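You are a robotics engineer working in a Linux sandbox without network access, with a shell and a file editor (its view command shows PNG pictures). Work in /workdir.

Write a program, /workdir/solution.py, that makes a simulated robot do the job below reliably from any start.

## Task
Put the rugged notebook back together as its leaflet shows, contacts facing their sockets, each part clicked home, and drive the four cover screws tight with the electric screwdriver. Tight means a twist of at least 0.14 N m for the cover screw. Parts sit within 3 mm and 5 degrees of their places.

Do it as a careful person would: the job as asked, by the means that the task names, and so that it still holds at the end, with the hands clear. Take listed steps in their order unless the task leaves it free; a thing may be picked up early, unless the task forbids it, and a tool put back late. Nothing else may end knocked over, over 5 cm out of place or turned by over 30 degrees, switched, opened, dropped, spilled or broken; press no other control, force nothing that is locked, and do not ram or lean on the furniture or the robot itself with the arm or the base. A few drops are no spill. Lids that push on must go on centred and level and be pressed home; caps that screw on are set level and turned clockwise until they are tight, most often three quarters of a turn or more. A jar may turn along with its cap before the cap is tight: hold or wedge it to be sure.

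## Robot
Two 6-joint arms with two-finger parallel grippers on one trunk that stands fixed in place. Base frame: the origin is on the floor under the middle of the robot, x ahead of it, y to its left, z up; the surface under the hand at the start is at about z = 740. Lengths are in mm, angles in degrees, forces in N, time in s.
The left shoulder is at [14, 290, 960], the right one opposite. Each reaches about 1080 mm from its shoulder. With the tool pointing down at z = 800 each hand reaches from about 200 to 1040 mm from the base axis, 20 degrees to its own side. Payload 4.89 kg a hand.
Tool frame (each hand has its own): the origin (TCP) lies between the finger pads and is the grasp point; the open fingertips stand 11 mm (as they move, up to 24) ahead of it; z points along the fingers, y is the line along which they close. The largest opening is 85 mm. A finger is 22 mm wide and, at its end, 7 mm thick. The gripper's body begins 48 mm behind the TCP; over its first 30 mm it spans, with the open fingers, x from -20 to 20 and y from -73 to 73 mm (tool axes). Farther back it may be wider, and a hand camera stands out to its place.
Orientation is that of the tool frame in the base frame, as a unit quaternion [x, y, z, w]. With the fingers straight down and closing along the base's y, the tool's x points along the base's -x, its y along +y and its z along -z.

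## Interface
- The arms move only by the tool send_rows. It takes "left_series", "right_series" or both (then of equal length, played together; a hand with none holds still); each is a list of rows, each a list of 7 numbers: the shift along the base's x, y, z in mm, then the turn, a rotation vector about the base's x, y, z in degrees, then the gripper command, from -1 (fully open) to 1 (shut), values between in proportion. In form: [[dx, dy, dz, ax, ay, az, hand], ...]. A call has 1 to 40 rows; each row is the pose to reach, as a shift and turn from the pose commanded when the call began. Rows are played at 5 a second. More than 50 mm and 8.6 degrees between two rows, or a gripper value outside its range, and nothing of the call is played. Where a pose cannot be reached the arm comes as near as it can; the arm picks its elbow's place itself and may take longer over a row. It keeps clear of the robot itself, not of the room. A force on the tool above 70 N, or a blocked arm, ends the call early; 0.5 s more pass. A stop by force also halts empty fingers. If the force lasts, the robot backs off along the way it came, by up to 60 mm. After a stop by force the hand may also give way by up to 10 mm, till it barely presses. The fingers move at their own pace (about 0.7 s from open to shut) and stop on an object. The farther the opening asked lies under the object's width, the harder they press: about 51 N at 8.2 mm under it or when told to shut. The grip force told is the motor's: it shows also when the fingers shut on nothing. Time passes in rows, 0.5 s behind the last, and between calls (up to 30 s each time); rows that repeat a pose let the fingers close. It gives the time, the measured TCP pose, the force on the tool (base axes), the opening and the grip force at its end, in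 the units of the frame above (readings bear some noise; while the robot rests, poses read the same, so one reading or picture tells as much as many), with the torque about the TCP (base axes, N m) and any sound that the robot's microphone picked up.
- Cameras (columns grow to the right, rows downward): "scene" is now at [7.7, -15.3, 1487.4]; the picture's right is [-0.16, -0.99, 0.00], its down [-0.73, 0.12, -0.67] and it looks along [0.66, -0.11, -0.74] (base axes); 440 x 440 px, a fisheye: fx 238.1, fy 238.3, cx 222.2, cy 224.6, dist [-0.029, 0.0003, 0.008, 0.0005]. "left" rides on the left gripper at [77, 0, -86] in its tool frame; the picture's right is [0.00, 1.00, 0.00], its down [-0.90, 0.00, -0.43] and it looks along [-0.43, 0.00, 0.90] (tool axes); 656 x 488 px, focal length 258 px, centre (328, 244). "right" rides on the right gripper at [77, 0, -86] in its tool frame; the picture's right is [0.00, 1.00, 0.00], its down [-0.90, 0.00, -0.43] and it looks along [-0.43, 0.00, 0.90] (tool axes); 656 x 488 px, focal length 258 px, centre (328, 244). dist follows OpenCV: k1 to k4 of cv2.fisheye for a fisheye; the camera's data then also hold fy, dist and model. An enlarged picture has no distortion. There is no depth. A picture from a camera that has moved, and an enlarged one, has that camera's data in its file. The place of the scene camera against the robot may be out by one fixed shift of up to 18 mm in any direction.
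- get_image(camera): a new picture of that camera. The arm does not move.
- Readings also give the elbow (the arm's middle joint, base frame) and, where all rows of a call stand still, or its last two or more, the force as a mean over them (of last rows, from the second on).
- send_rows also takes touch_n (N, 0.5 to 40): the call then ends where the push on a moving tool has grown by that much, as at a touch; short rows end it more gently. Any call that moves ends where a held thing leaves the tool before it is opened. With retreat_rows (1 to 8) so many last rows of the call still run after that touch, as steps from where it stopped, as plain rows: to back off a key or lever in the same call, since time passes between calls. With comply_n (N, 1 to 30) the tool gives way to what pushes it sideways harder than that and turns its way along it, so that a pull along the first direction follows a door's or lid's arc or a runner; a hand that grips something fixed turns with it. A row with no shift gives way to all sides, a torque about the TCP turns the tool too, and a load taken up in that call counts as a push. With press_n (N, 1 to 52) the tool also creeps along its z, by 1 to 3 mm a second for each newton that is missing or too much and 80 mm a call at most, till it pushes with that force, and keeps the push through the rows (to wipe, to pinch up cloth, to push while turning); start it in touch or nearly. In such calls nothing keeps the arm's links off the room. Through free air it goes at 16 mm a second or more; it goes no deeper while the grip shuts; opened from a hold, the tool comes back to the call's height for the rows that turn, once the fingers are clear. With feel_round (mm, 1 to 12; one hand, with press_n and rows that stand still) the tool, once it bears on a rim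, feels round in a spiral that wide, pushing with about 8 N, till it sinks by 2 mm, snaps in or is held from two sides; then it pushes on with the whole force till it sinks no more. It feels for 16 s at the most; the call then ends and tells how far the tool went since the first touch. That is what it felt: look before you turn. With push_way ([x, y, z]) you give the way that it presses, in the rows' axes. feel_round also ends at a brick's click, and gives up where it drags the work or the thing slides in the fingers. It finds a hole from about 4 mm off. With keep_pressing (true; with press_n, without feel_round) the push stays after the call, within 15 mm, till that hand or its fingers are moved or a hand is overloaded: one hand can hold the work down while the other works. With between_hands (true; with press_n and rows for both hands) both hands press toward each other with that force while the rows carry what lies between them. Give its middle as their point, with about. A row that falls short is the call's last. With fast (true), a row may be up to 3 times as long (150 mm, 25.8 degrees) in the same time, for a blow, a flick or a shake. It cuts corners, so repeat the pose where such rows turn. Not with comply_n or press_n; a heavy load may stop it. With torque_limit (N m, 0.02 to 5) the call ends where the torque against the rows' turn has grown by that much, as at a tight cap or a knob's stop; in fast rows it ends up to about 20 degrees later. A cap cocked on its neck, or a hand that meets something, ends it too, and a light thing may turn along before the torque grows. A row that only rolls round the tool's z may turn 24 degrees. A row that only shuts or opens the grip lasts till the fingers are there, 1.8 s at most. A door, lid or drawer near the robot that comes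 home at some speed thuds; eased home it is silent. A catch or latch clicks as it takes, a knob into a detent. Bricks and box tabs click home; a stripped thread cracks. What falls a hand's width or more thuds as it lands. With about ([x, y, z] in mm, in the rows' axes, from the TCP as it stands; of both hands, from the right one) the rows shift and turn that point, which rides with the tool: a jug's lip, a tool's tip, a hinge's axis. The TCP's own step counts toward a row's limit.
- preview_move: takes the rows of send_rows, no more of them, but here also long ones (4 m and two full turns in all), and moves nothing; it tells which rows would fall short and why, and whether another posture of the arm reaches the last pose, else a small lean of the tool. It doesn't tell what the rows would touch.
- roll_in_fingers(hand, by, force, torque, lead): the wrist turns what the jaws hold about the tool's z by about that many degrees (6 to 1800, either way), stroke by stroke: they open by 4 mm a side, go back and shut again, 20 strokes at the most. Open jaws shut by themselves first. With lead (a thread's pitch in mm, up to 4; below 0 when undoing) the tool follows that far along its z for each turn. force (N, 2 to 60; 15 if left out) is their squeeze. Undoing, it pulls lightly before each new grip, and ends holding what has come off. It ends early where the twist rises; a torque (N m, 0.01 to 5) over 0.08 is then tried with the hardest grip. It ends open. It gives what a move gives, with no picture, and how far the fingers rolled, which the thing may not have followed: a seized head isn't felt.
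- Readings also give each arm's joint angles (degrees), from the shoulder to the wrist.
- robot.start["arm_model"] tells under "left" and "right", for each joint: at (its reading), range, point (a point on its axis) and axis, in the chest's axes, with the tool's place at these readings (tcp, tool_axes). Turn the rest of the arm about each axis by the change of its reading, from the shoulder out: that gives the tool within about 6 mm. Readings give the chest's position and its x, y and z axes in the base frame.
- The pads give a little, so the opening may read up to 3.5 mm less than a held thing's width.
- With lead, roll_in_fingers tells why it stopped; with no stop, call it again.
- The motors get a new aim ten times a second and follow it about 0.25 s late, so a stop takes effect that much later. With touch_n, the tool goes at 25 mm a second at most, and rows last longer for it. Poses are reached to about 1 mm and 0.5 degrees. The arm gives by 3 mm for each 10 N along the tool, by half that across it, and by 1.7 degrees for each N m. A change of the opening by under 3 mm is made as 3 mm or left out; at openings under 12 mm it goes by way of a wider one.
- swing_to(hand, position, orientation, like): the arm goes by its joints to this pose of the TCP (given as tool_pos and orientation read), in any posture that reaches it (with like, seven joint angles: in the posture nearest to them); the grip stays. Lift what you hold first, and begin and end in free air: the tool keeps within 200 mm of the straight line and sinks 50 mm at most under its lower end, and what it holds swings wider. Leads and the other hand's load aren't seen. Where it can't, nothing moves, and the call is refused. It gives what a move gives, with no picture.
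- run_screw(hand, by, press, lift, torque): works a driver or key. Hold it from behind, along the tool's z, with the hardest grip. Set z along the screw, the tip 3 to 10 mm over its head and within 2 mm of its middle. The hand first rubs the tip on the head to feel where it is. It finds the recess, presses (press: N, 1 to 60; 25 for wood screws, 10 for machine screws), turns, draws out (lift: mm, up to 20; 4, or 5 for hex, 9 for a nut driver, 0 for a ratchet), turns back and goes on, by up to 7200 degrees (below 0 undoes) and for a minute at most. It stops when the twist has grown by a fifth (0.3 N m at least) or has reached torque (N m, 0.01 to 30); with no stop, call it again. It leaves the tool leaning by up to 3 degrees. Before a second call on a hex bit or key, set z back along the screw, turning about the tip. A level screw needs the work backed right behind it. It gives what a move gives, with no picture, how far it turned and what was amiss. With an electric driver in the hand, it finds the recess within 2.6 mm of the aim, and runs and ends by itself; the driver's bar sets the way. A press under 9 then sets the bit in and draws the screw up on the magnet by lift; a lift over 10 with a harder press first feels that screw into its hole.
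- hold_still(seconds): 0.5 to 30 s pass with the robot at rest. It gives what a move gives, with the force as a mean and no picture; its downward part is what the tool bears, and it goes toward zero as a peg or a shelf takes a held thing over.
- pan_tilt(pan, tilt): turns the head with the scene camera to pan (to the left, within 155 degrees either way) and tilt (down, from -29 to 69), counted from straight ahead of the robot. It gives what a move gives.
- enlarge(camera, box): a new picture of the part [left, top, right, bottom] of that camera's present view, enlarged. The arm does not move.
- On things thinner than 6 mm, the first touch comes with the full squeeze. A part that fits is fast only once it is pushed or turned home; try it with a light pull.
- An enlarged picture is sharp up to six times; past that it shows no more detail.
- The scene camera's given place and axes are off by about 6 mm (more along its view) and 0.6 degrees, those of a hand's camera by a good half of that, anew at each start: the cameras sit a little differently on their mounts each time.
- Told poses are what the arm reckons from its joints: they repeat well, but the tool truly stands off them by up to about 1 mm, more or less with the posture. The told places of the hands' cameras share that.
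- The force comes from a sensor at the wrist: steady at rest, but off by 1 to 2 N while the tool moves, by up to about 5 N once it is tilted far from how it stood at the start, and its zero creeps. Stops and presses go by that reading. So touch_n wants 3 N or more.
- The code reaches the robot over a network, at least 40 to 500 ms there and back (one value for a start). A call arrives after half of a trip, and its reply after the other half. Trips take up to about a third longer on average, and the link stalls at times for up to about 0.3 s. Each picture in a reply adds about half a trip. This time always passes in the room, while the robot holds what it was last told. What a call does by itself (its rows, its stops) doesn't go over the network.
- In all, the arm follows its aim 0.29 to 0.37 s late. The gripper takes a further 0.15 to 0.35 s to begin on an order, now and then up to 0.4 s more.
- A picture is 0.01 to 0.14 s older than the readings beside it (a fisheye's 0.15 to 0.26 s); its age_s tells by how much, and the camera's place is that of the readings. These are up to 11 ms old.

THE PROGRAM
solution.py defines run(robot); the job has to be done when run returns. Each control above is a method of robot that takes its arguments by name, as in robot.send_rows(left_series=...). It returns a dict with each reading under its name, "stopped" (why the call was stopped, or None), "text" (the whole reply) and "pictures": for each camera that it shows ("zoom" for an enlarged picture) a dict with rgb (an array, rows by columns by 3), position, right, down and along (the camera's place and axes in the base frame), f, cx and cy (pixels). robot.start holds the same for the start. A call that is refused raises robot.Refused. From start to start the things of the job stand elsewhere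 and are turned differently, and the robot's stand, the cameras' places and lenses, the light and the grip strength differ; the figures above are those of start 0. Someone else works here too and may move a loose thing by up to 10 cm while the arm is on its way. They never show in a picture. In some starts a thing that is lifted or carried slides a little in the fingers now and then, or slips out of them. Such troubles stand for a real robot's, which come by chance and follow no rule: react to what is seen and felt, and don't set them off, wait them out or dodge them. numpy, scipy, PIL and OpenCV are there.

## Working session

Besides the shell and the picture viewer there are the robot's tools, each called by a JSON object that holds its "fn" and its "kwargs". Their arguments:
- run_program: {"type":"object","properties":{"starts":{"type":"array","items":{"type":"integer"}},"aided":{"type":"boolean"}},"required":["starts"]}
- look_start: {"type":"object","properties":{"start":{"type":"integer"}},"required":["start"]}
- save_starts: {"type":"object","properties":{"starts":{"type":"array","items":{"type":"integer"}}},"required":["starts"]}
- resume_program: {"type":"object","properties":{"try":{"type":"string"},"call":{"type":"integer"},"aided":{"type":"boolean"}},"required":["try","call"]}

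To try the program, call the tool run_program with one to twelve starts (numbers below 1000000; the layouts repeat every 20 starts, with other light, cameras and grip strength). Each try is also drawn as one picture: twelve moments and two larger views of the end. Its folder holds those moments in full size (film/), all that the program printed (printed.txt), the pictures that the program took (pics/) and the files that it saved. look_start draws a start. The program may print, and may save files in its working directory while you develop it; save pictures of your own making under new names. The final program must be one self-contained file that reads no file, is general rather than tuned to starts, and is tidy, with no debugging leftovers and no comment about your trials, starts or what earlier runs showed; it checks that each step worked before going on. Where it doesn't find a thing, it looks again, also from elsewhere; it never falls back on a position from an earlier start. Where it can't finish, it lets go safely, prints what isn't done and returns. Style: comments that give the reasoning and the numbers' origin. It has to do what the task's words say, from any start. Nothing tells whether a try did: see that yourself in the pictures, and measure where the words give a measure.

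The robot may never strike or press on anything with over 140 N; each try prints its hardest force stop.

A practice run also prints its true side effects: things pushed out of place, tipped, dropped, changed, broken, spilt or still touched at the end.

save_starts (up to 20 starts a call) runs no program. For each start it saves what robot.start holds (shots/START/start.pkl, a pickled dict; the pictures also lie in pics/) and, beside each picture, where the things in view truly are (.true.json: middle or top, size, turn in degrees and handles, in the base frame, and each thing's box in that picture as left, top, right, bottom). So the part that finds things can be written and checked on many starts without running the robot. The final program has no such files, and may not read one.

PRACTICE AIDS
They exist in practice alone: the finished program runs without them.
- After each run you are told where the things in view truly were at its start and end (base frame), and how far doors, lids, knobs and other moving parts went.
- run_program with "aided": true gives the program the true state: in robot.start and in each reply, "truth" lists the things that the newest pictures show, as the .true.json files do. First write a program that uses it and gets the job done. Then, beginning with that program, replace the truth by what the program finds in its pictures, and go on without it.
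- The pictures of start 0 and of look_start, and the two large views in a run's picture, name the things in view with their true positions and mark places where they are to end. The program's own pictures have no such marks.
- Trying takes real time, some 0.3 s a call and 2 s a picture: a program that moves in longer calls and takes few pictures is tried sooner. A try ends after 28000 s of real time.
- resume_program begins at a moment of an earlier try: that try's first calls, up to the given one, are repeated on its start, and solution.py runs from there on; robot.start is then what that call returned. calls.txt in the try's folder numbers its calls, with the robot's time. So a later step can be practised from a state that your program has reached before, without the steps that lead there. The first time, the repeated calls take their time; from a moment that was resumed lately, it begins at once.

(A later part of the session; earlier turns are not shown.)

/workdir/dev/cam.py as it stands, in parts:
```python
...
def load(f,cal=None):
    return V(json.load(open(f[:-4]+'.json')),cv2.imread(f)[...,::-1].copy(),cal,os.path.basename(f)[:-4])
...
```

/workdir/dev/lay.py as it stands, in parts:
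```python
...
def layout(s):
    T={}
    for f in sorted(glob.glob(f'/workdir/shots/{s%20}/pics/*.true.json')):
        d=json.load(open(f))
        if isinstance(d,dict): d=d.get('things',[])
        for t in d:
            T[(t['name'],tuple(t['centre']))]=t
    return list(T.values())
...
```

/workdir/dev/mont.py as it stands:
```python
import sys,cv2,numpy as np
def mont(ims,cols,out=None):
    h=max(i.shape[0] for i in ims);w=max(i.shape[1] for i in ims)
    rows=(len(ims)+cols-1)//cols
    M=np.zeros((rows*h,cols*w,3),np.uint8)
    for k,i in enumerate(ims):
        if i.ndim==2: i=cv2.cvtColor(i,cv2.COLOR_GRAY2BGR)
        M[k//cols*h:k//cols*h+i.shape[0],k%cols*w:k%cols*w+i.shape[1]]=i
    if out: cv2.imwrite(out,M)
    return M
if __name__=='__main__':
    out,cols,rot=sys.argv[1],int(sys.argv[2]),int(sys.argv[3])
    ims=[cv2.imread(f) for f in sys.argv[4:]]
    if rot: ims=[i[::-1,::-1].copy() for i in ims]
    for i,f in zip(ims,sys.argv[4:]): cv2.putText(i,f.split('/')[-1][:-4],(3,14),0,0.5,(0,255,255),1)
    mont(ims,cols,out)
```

```bash
cd /workdir; cat > /tmp/a.py <<'E'
import pickle,numpy as np,sys
sys.path.insert(0,'dev')
from lay import *
for s in range(20):
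    L=layout(s)
    def f(n):
        t=[t for t in L if t['name']==n]
        if not t: return '-'
        t=t[0];c=np.array(t['centre'][:2])
        return f"({c[0]:.0f},{c[1]:.0f},{t['yaw']:.0f}|R{np.hypot(*(c-[60,-420])):.0f} L{np.hypot(*(c-[60,420])):.0f})"
    print(s,'N',f('rugged notebook'),'drv',f('electric cross screwdriver'),'stand',f('blue screw stand'),'mem',f('short memory module'),'dsk',f('tabbed hard disk'))
E
python3 /tmp/a.py
```

```text
0 N (690,-120,-90|R698 L830) drv (875,-170,-88|R852 L1006) stand (851,-412,-88|R791 L1148) mem (841,93,-94|R934 L847) dsk (832,223,-82|R1005 L797)
1 N (590,80,-90|R729 L630) drv (790,90,-79|R891 L801) stand (681,-246,-90|R645 L911) mem (793,285,-75|R1017 L745) dsk (745,421,-95|R1085 L685)
2 N (690,-120,-90|R698 L830) drv (874,-126,-88|R865 L980) stand (814,-402,-88|R754 L1115) mem (864,134,-80|R976 L853) dsk (851,291,-9|R1064 L801)
3 N (490,-70,-90|R554 L652) drv (682,-81,-94|R708 L799) stand (690,-308,-124|R640 L963) mem (691,83,-108|R807 L715) dsk (667,307,-165|R947 L617)
4 N (690,-20,-90|R746 L768) drv (884,-36,-70|R909 L942) stand (873,-231,-99|R835 L1042) mem (848,222,-73|R1016 L812) dsk (763,394,-176|R1076 L703)
5 N (640,80,-90|R766 L672) drv (836,46,-82|R905 L861) stand - mem (799,294,-104|R1028 L750) dsk (806,483,-121|R1171 L749)
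6 N - drv (838,-81,-117|R849 L925) stand (811,-245,-84|R771 L1003) mem (820,262,-106|R1021 L776) dsk (794,425,123|R1119 L734)
7 N (490,80,-90|R659 L548) drv (674,103,-90|R807 L691) stand (658,-140,-105|R660 L819) mem (673,323,-70|R963 L621) dsk (642,462,-97|R1057 L584)
8 N (590,-70,-90|R635 L722) drv (782,-180,-78|R761 L939) stand - mem (775,78,-89|R871 L793) dsk (761,282,-17|R992 L714)
9 N (490,-20,-90|R587 L615) drv (681,-140,-60|R681 L836) stand (669,-305,-72|R620 L947) mem (638,264,-84|R896 L599) dsk (655,392,158|R1007 L596)
10 N (540,30,-90|R658 L618) drv (740,-23,-82|R787 L812) stand (702,-173,-96|R688 L874) mem (742,193,-58|R917 L719) dsk (714,447,-176|R1086 L655)
11 N (540,-70,-90|R594 L686) drv (734,-78,-87|R756 L838) stand (706,-253,-75|R667 L933) mem (716,63,-93|R815 L747) dsk (682,297,-85|R949 L634)
12 N (690,-20,-90|R746 L768) drv (909,-97,-97|R908 L994) stand - mem (832,208,-97|R995 L801) dsk (845,306,-92|R1069 L793)
13 N (590,-70,-90|R635 L722) drv (799,-165,-72|R782 L943) stand (749,-372,-87|R691 L1050) mem (792,99,-70|R897 L799) dsk (784,276,74|R1004 L738)
14 N (590,80,-90|R729 L630) drv (773,-14,-83|R820 L835) stand - mem (770,257,-69|R981 L728) dsk (780,415,148|R1103 L720)
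15 N - drv (713,7,-91|R780 L773) stand - mem (698,218,-96|R902 L669) dsk (691,352,-116|R997 L635)
16 N (640,80,-90|R766 L672) drv (852,-20,-71|R887 L906) stand (820,-183,-81|R796 L970) mem (820,288,-84|R1039 L771) dsk (803,445,39|R1140 L743)
17 N (590,-70,-90|R635 L722) drv (798,-174,-79|R778 L947) stand (705,-327,-77|R652 L987) mem (773,136,-102|R904 L767) dsk (762,331,-95|R1028 L708)
18 N (690,-120,-90|R698 L830) drv - stand - mem (887,90,-97|R972 L890) dsk (863,-39,92|R889 L925)
19 N (640,-70,-90|R677 L759) drv (875,-161,-82|R855 L1001) stand (877,-296,-62|R826 L1086) mem (782,160,-82|R926 L767) dsk (805,258,-175|R1007 L762)
```

View /tmp/m.png

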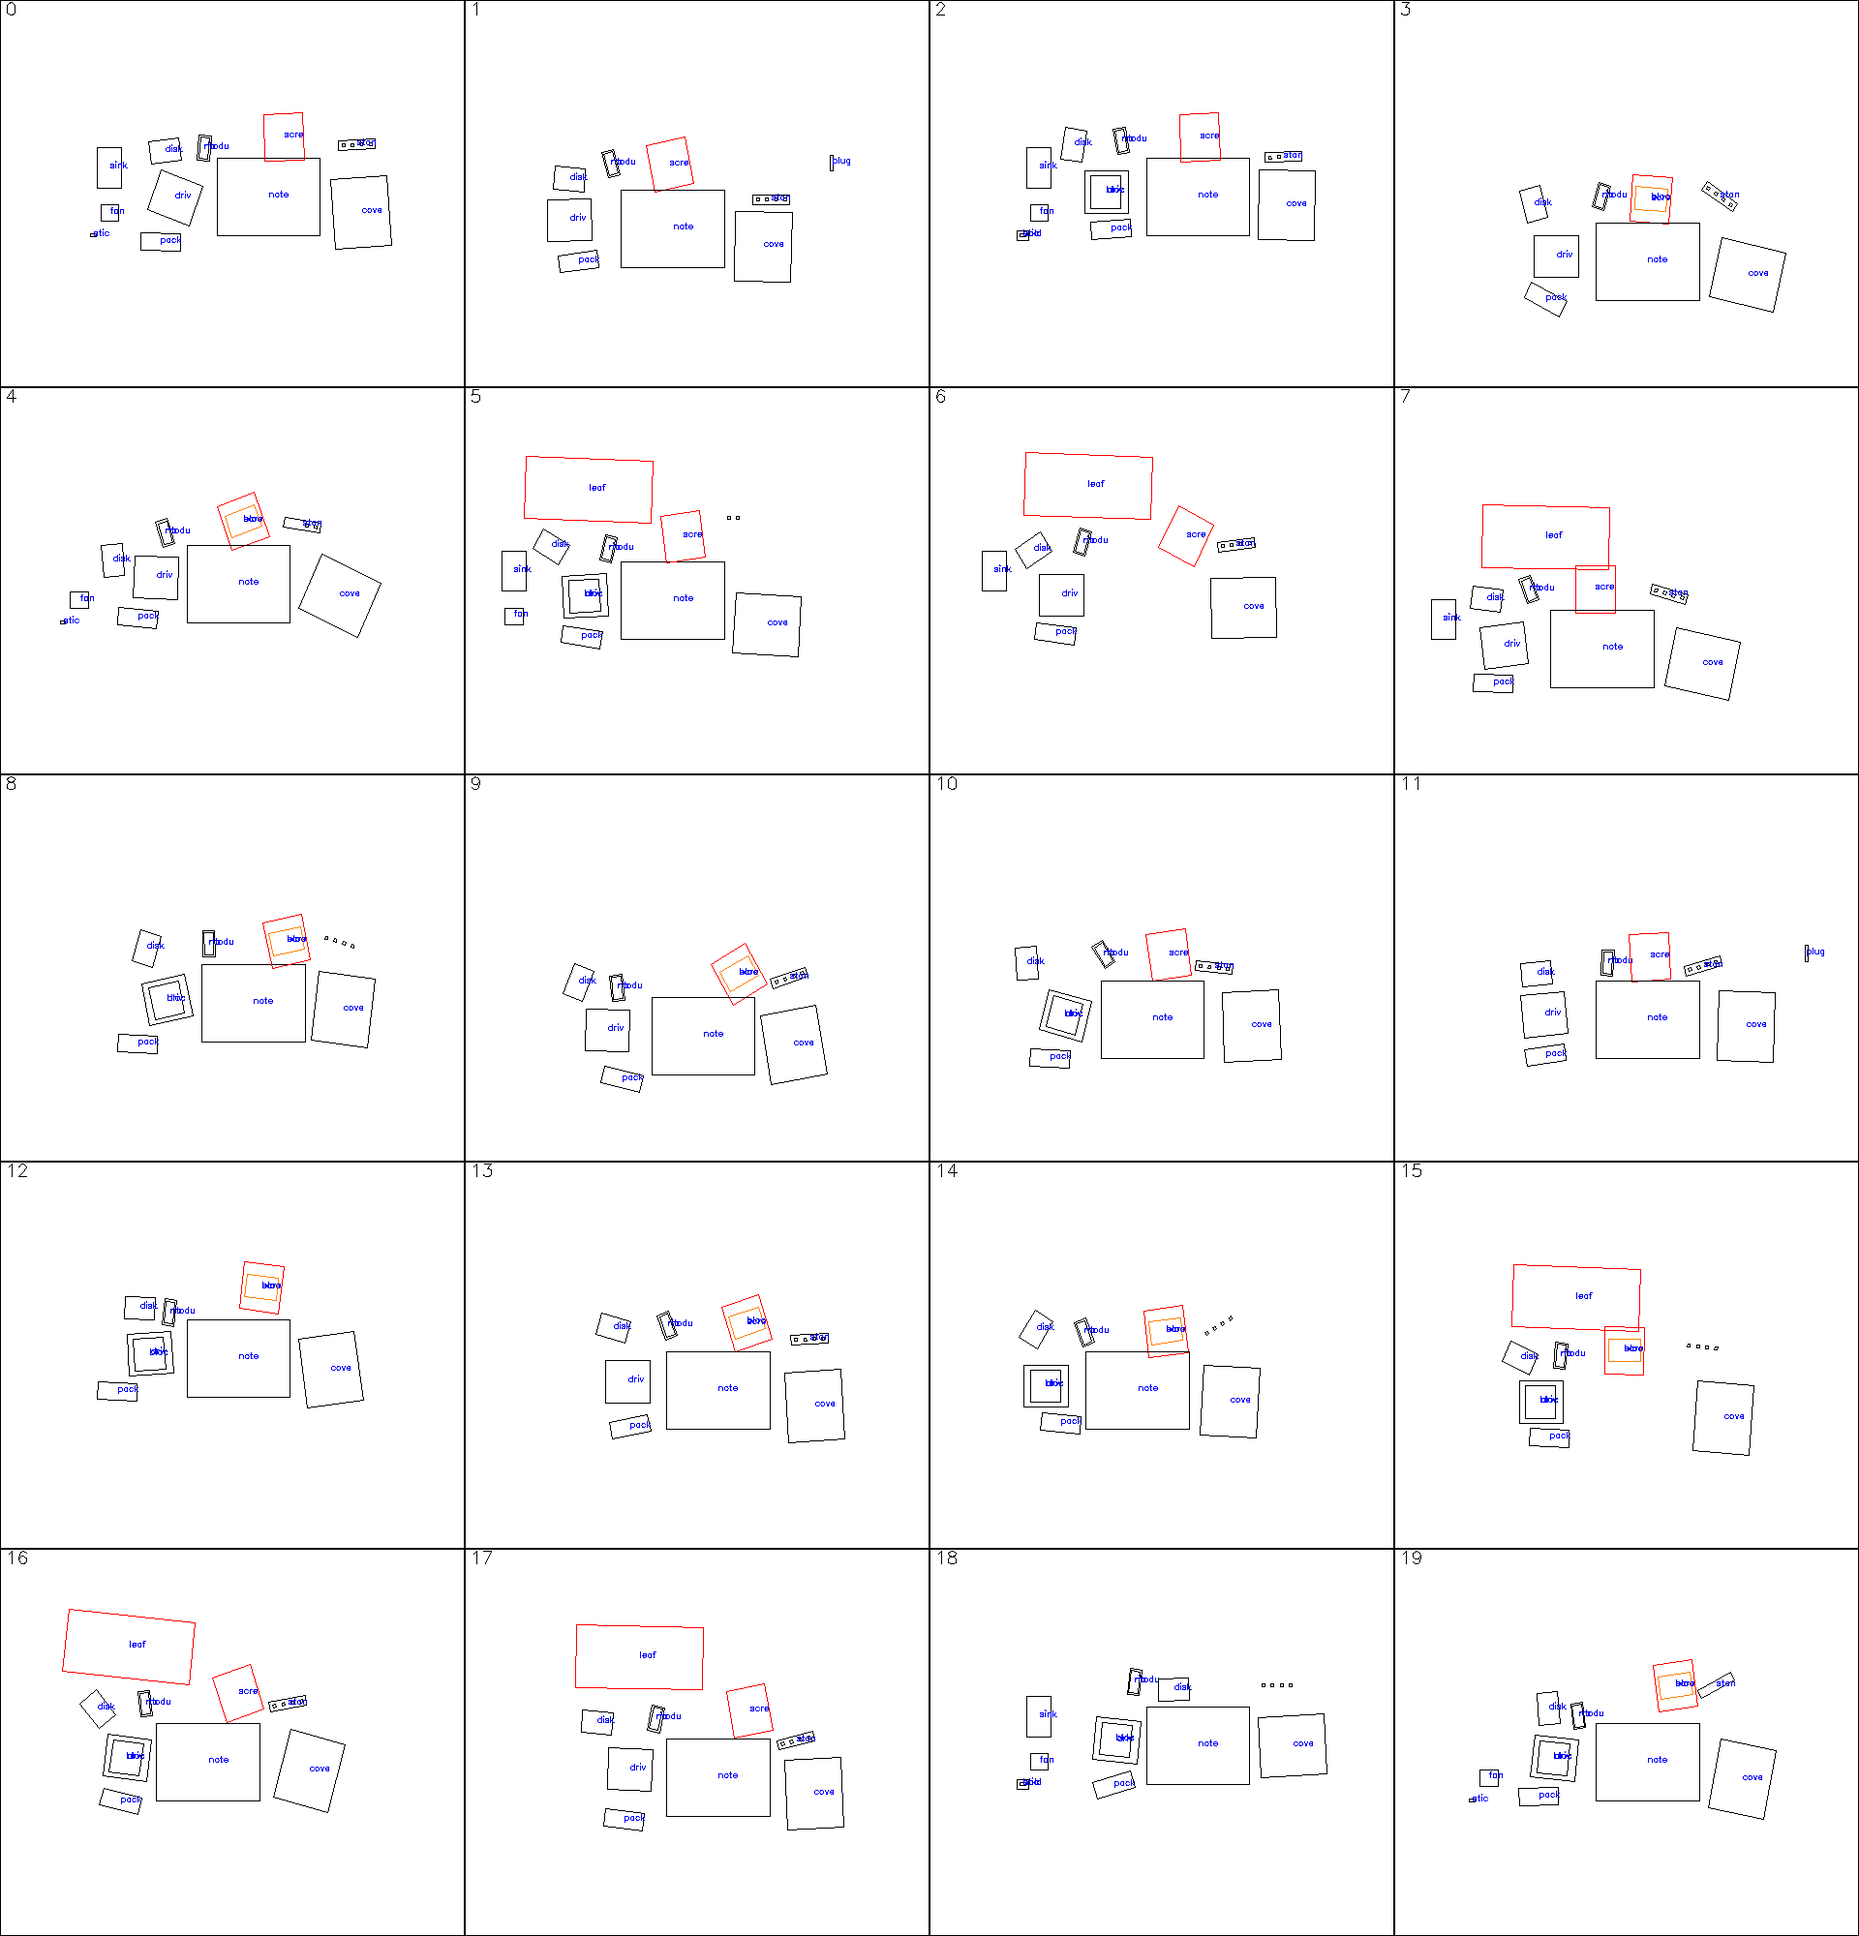

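```bash
cd /workdir; cat > dev/sv.py <<'E'
import pickle,sys,numpy as np,cv2
sys.path.insert(0,'/workdir/dev')
from mont import mont
from cam import V
SS=[0,2,4,5,7,10,14,16,18]
_c={}
def sv(s):
    if s not in _c: _c[s]=pickle.load(open(f'/workdir/runs/026_start{s}/survey.pkl','rb'))
    return _c[s]
def pics(s,tag,h=None): return [o for o in sv(s)[1] if o['tag']==tag and (h is None or o['h']==h)]
def bgr(o,rot=True):
    i=np.array(o['pic']['rgb'])[...,::-1]
    return (i[::-1,::-1] if rot else i).copy()
if __name__=='__main__':
    cols=int(sys.argv[1]); ims=[]
    for a in sys.argv[2:]:
        s,tag,*h=a.split(':')
        for o in pics(int(s),tag,h[0] if h else None):
            i=bgr(o); cv2.putText(i,a,(3,14),0,.5,(0,255,255),1); ims.append(i)
    mont(ims,cols,'/tmp/m.png')
E
python3 dev/sv.py 2 0:first 7:first 18:zone
```

```text
(no output)
```

View /tmp/m.png

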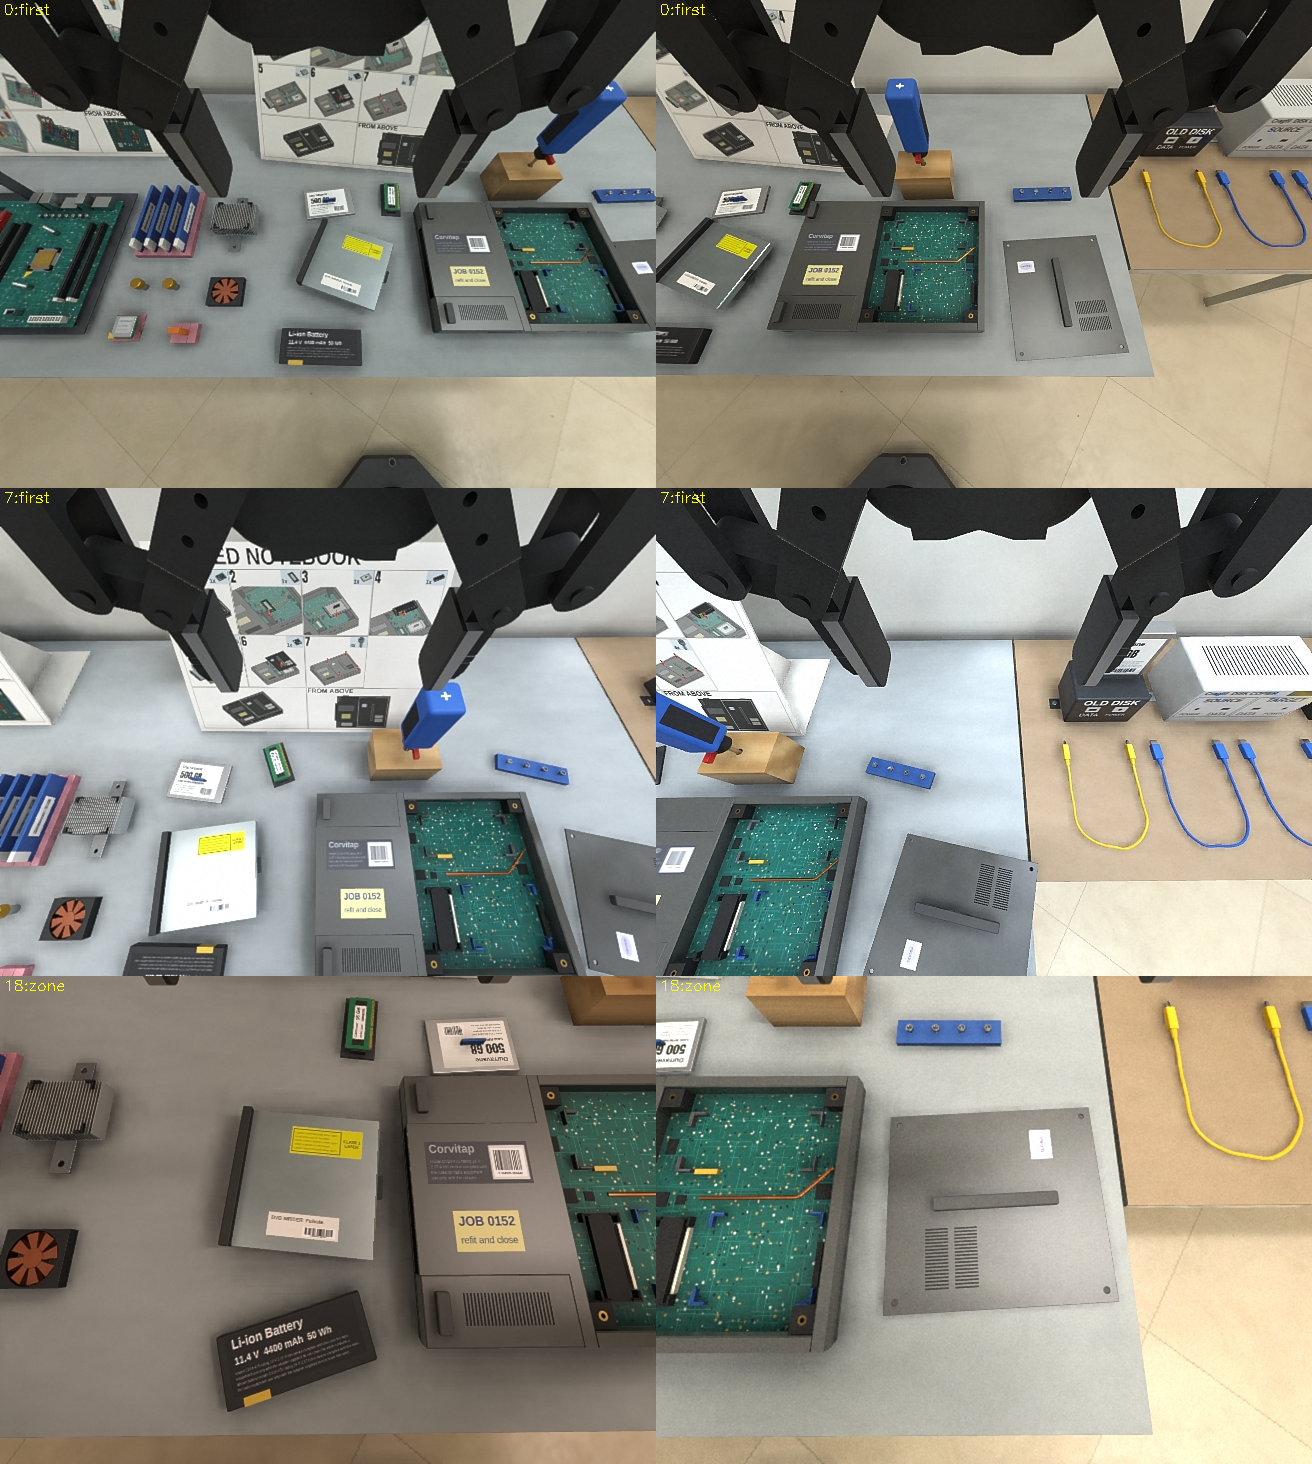

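```bash
cd /workdir; python3 dev/sv.py 3 7:memory1 7:memory2 10:memory2 7:disk1 7:disk2 10:disk2 7:battery1 7:battery2 10:battery2
```

```text
(no output)
```

View /tmp/m.png

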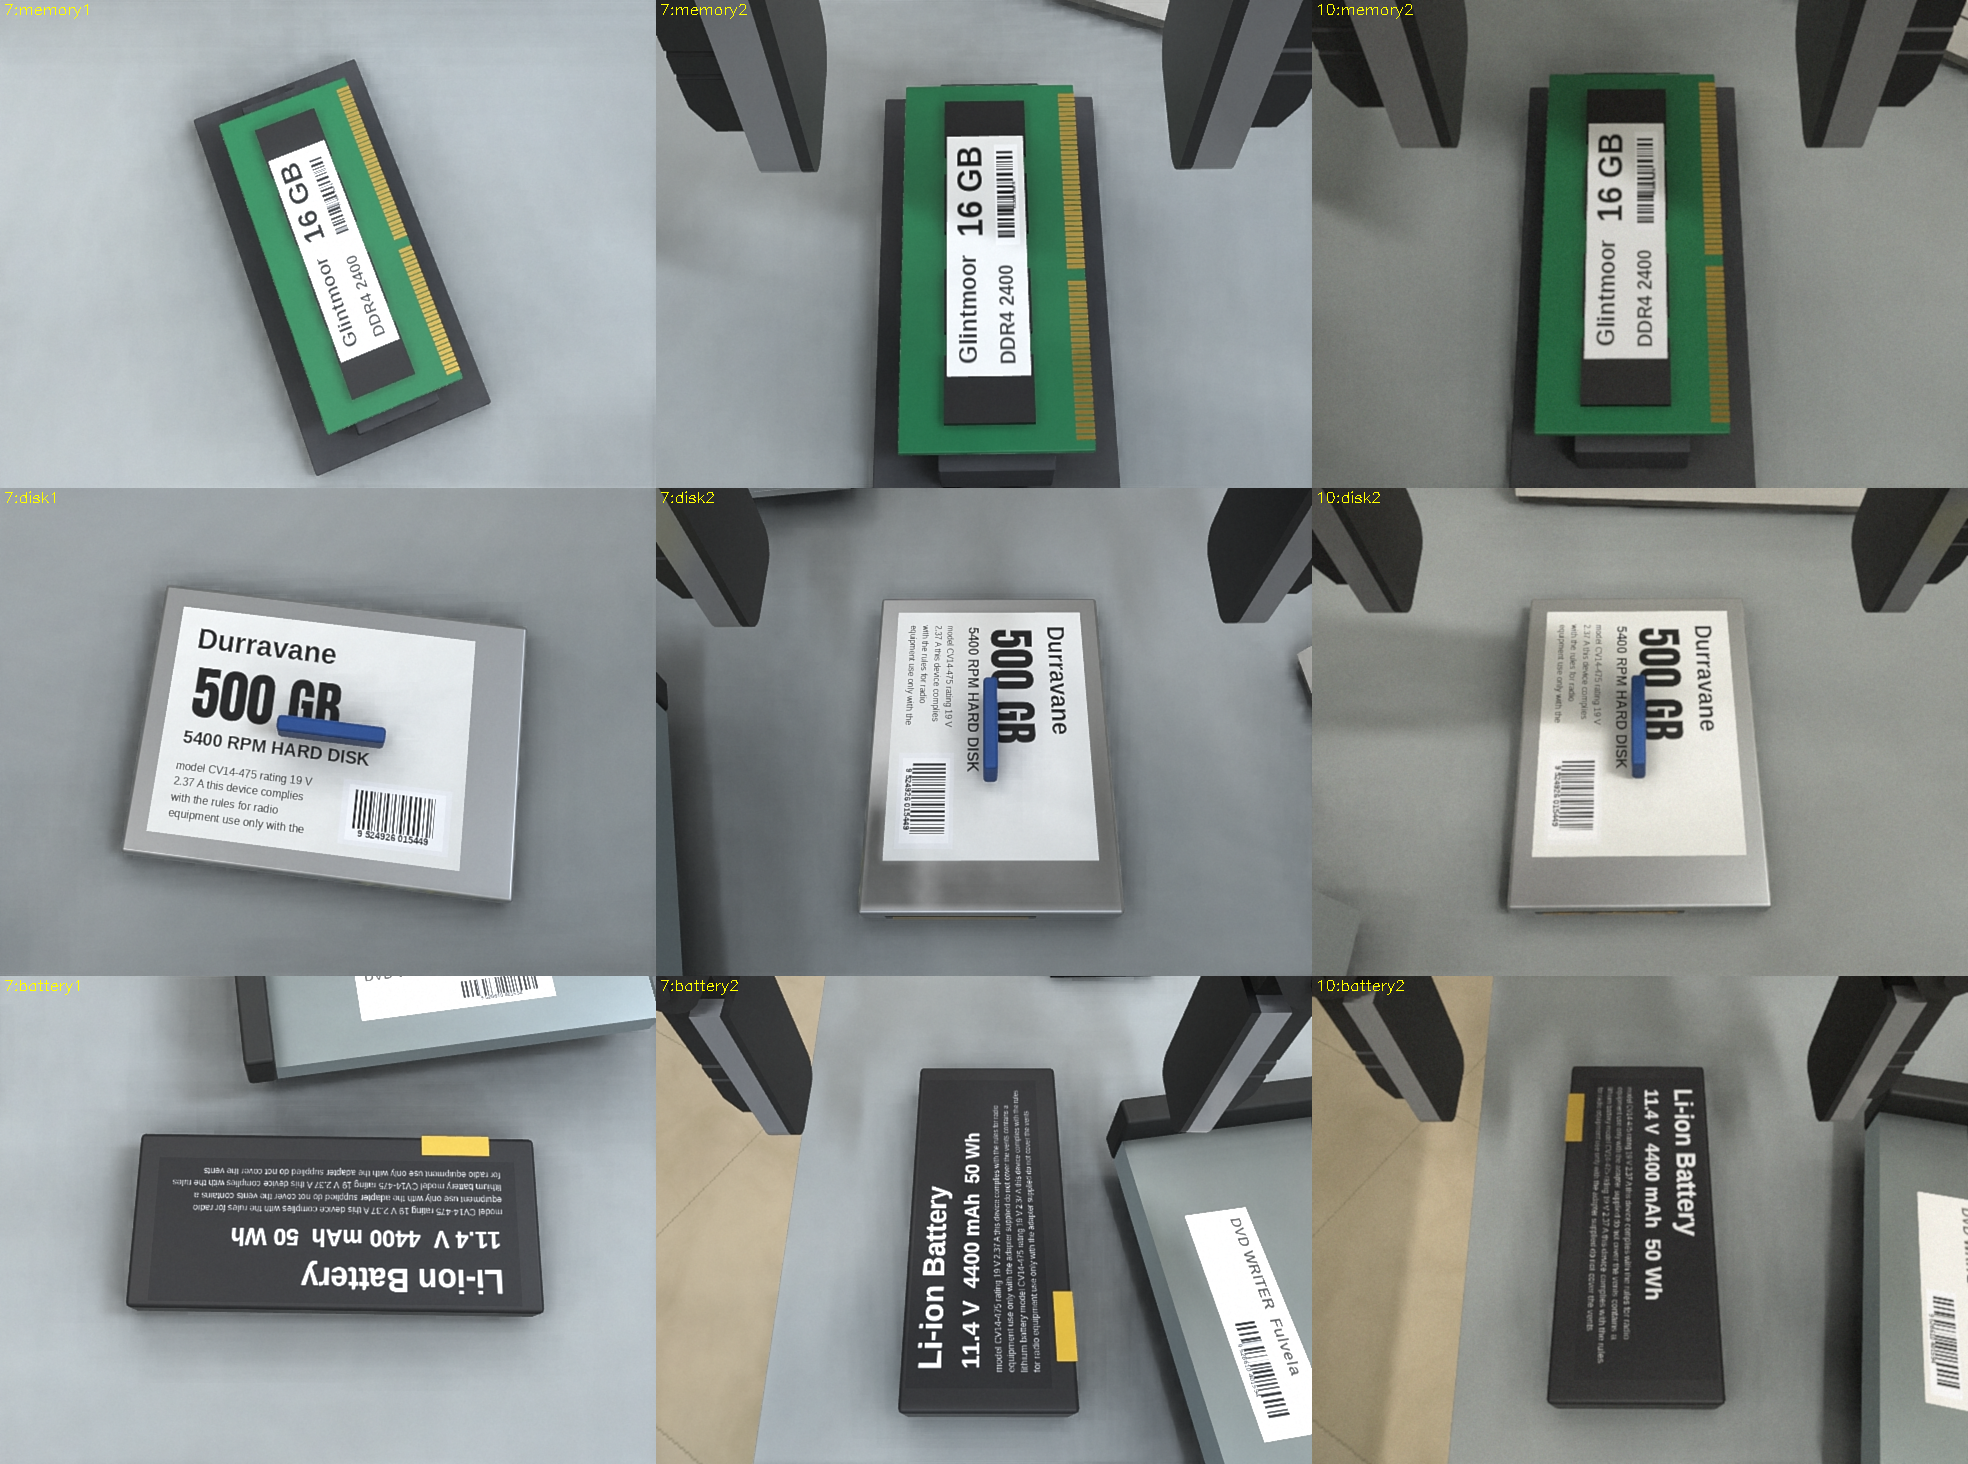

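```bash
cd /workdir; python3 dev/sv.py 3 7:drive1 7:drive2 10:drive2 7:cover1 10:cover2 10:stand2 7:driver1 7:driver2 10:driver2
```

```text
(no output)
```

View /tmp/m.png

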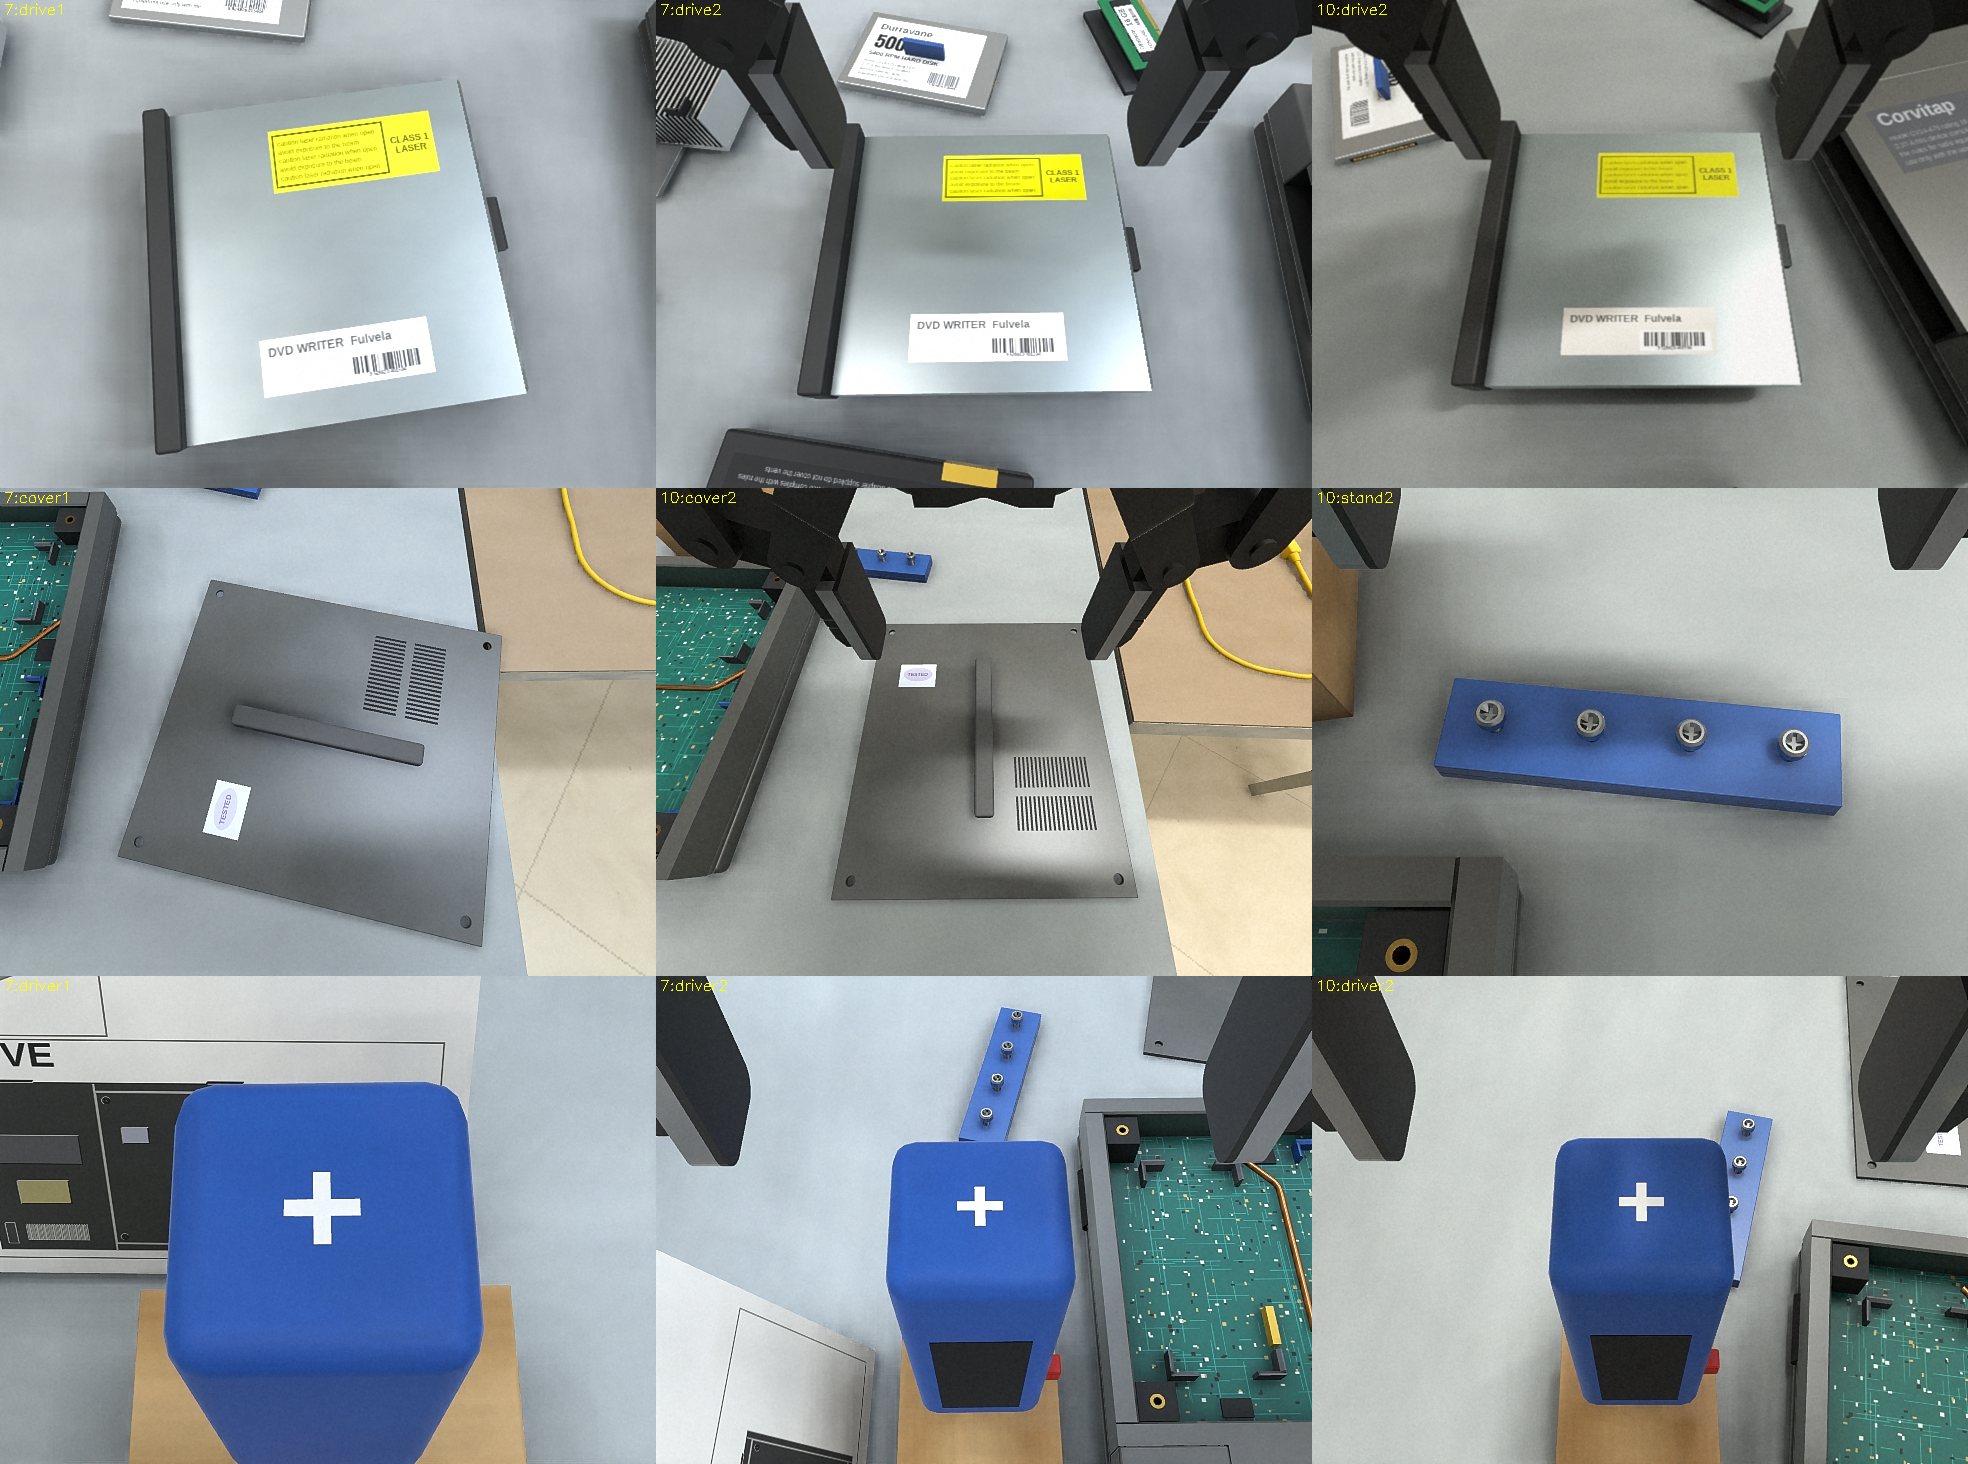

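```bash
cd /workdir; python3 dev/sv.py 3 10:cal:left; cp /tmp/m.png /tmp/m1.png; ls runs/013_start3/pics | grep png | tr '\n' ' '; echo; ls runs/011_start3/pics | grep png | tr '\n' ' '; echo;  ls runs/010_start3/pics | grep png | tr '\n' ' '; echo; for r in 014 015 016 017 018 019 020 021 022 023 024 025; do echo $r $(ls runs/${r}_start3/pics | grep png | tr '\n' ' ' | sed 's/.png//g'); done
```

```text
109_left.png 116_right.png 119_right.png 122_right.png 128_right.png 131_right.png 135_right.png 137_right.png 
000_left.png 000_right.png 000_scene.png 010_zoom.png 019_left.png 029_zoom.png 038_left.png 047_zoom.png 056_left.png 063_left.png 065_left.png 067_left.png 070_left.png 
000_left.png 000_right.png 000_scene.png 009_left.png 011_zoom.png 014_left.png 023_left.png 031_left.png 033_zoom.png 036_left.png 045_left.png 053_left.png 055_zoom.png 057_left.png 066_left.png 
014 150_zoom 153_zoom 154_right 158_zoom 159_zoom 160_right 163_zoom 164_zoom 165_right 169_zoom 172_zoom 173_right 177_zoom 178_zoom 179_right 182_zoom 183_zoom 184_right
015 153_zoom 154_zoom 155_left
016 154_zoom 155_zoom 156_left
017 155_zoom 156_zoom 159_zoom 160_zoom 161_left
018 157_zoom 159_zoom 161_zoom 163_zoom 165_zoom 167_zoom 169_zoom 172_zoom 173_left 175_zoom 177_zoom 178_left
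019 158_zoom 160_zoom 162_zoom 164_zoom 165_left 167_zoom 169_zoom 171_zoom 174_zoom 176_zoom 178_zoom 180_zoom 181_left
020 158_zoom 161_zoom 162_left 164_zoom 167_zoom 168_left 170_zoom 173_zoom 174_left 176_zoom
021 136_zoom 138_zoom 140_zoom 142_zoom 148_zoom 149_zoom 150_left 152_zoom 153_zoom 154_left 156_zoom 157_zoom 159_left 161_zoom 162_left
022 136_zoom 139_zoom 141_zoom 143_zoom 149_zoom 150_zoom 151_left 153_zoom 154_zoom 155_left 157_zoom 158_zoom 159_left 161_zoom 162_left
023 163_left 177_zoom 179_right 192_zoom 194_right 208_zoom 210_right 216_right 220_zoom 221_zoom 222_right
024 223_right 226_zoom 227_zoom 228_right 232_zoom 233_zoom 234_right 237_zoom 238_zoom 239_right
025 241_right 249_right 253_right 259_right
```

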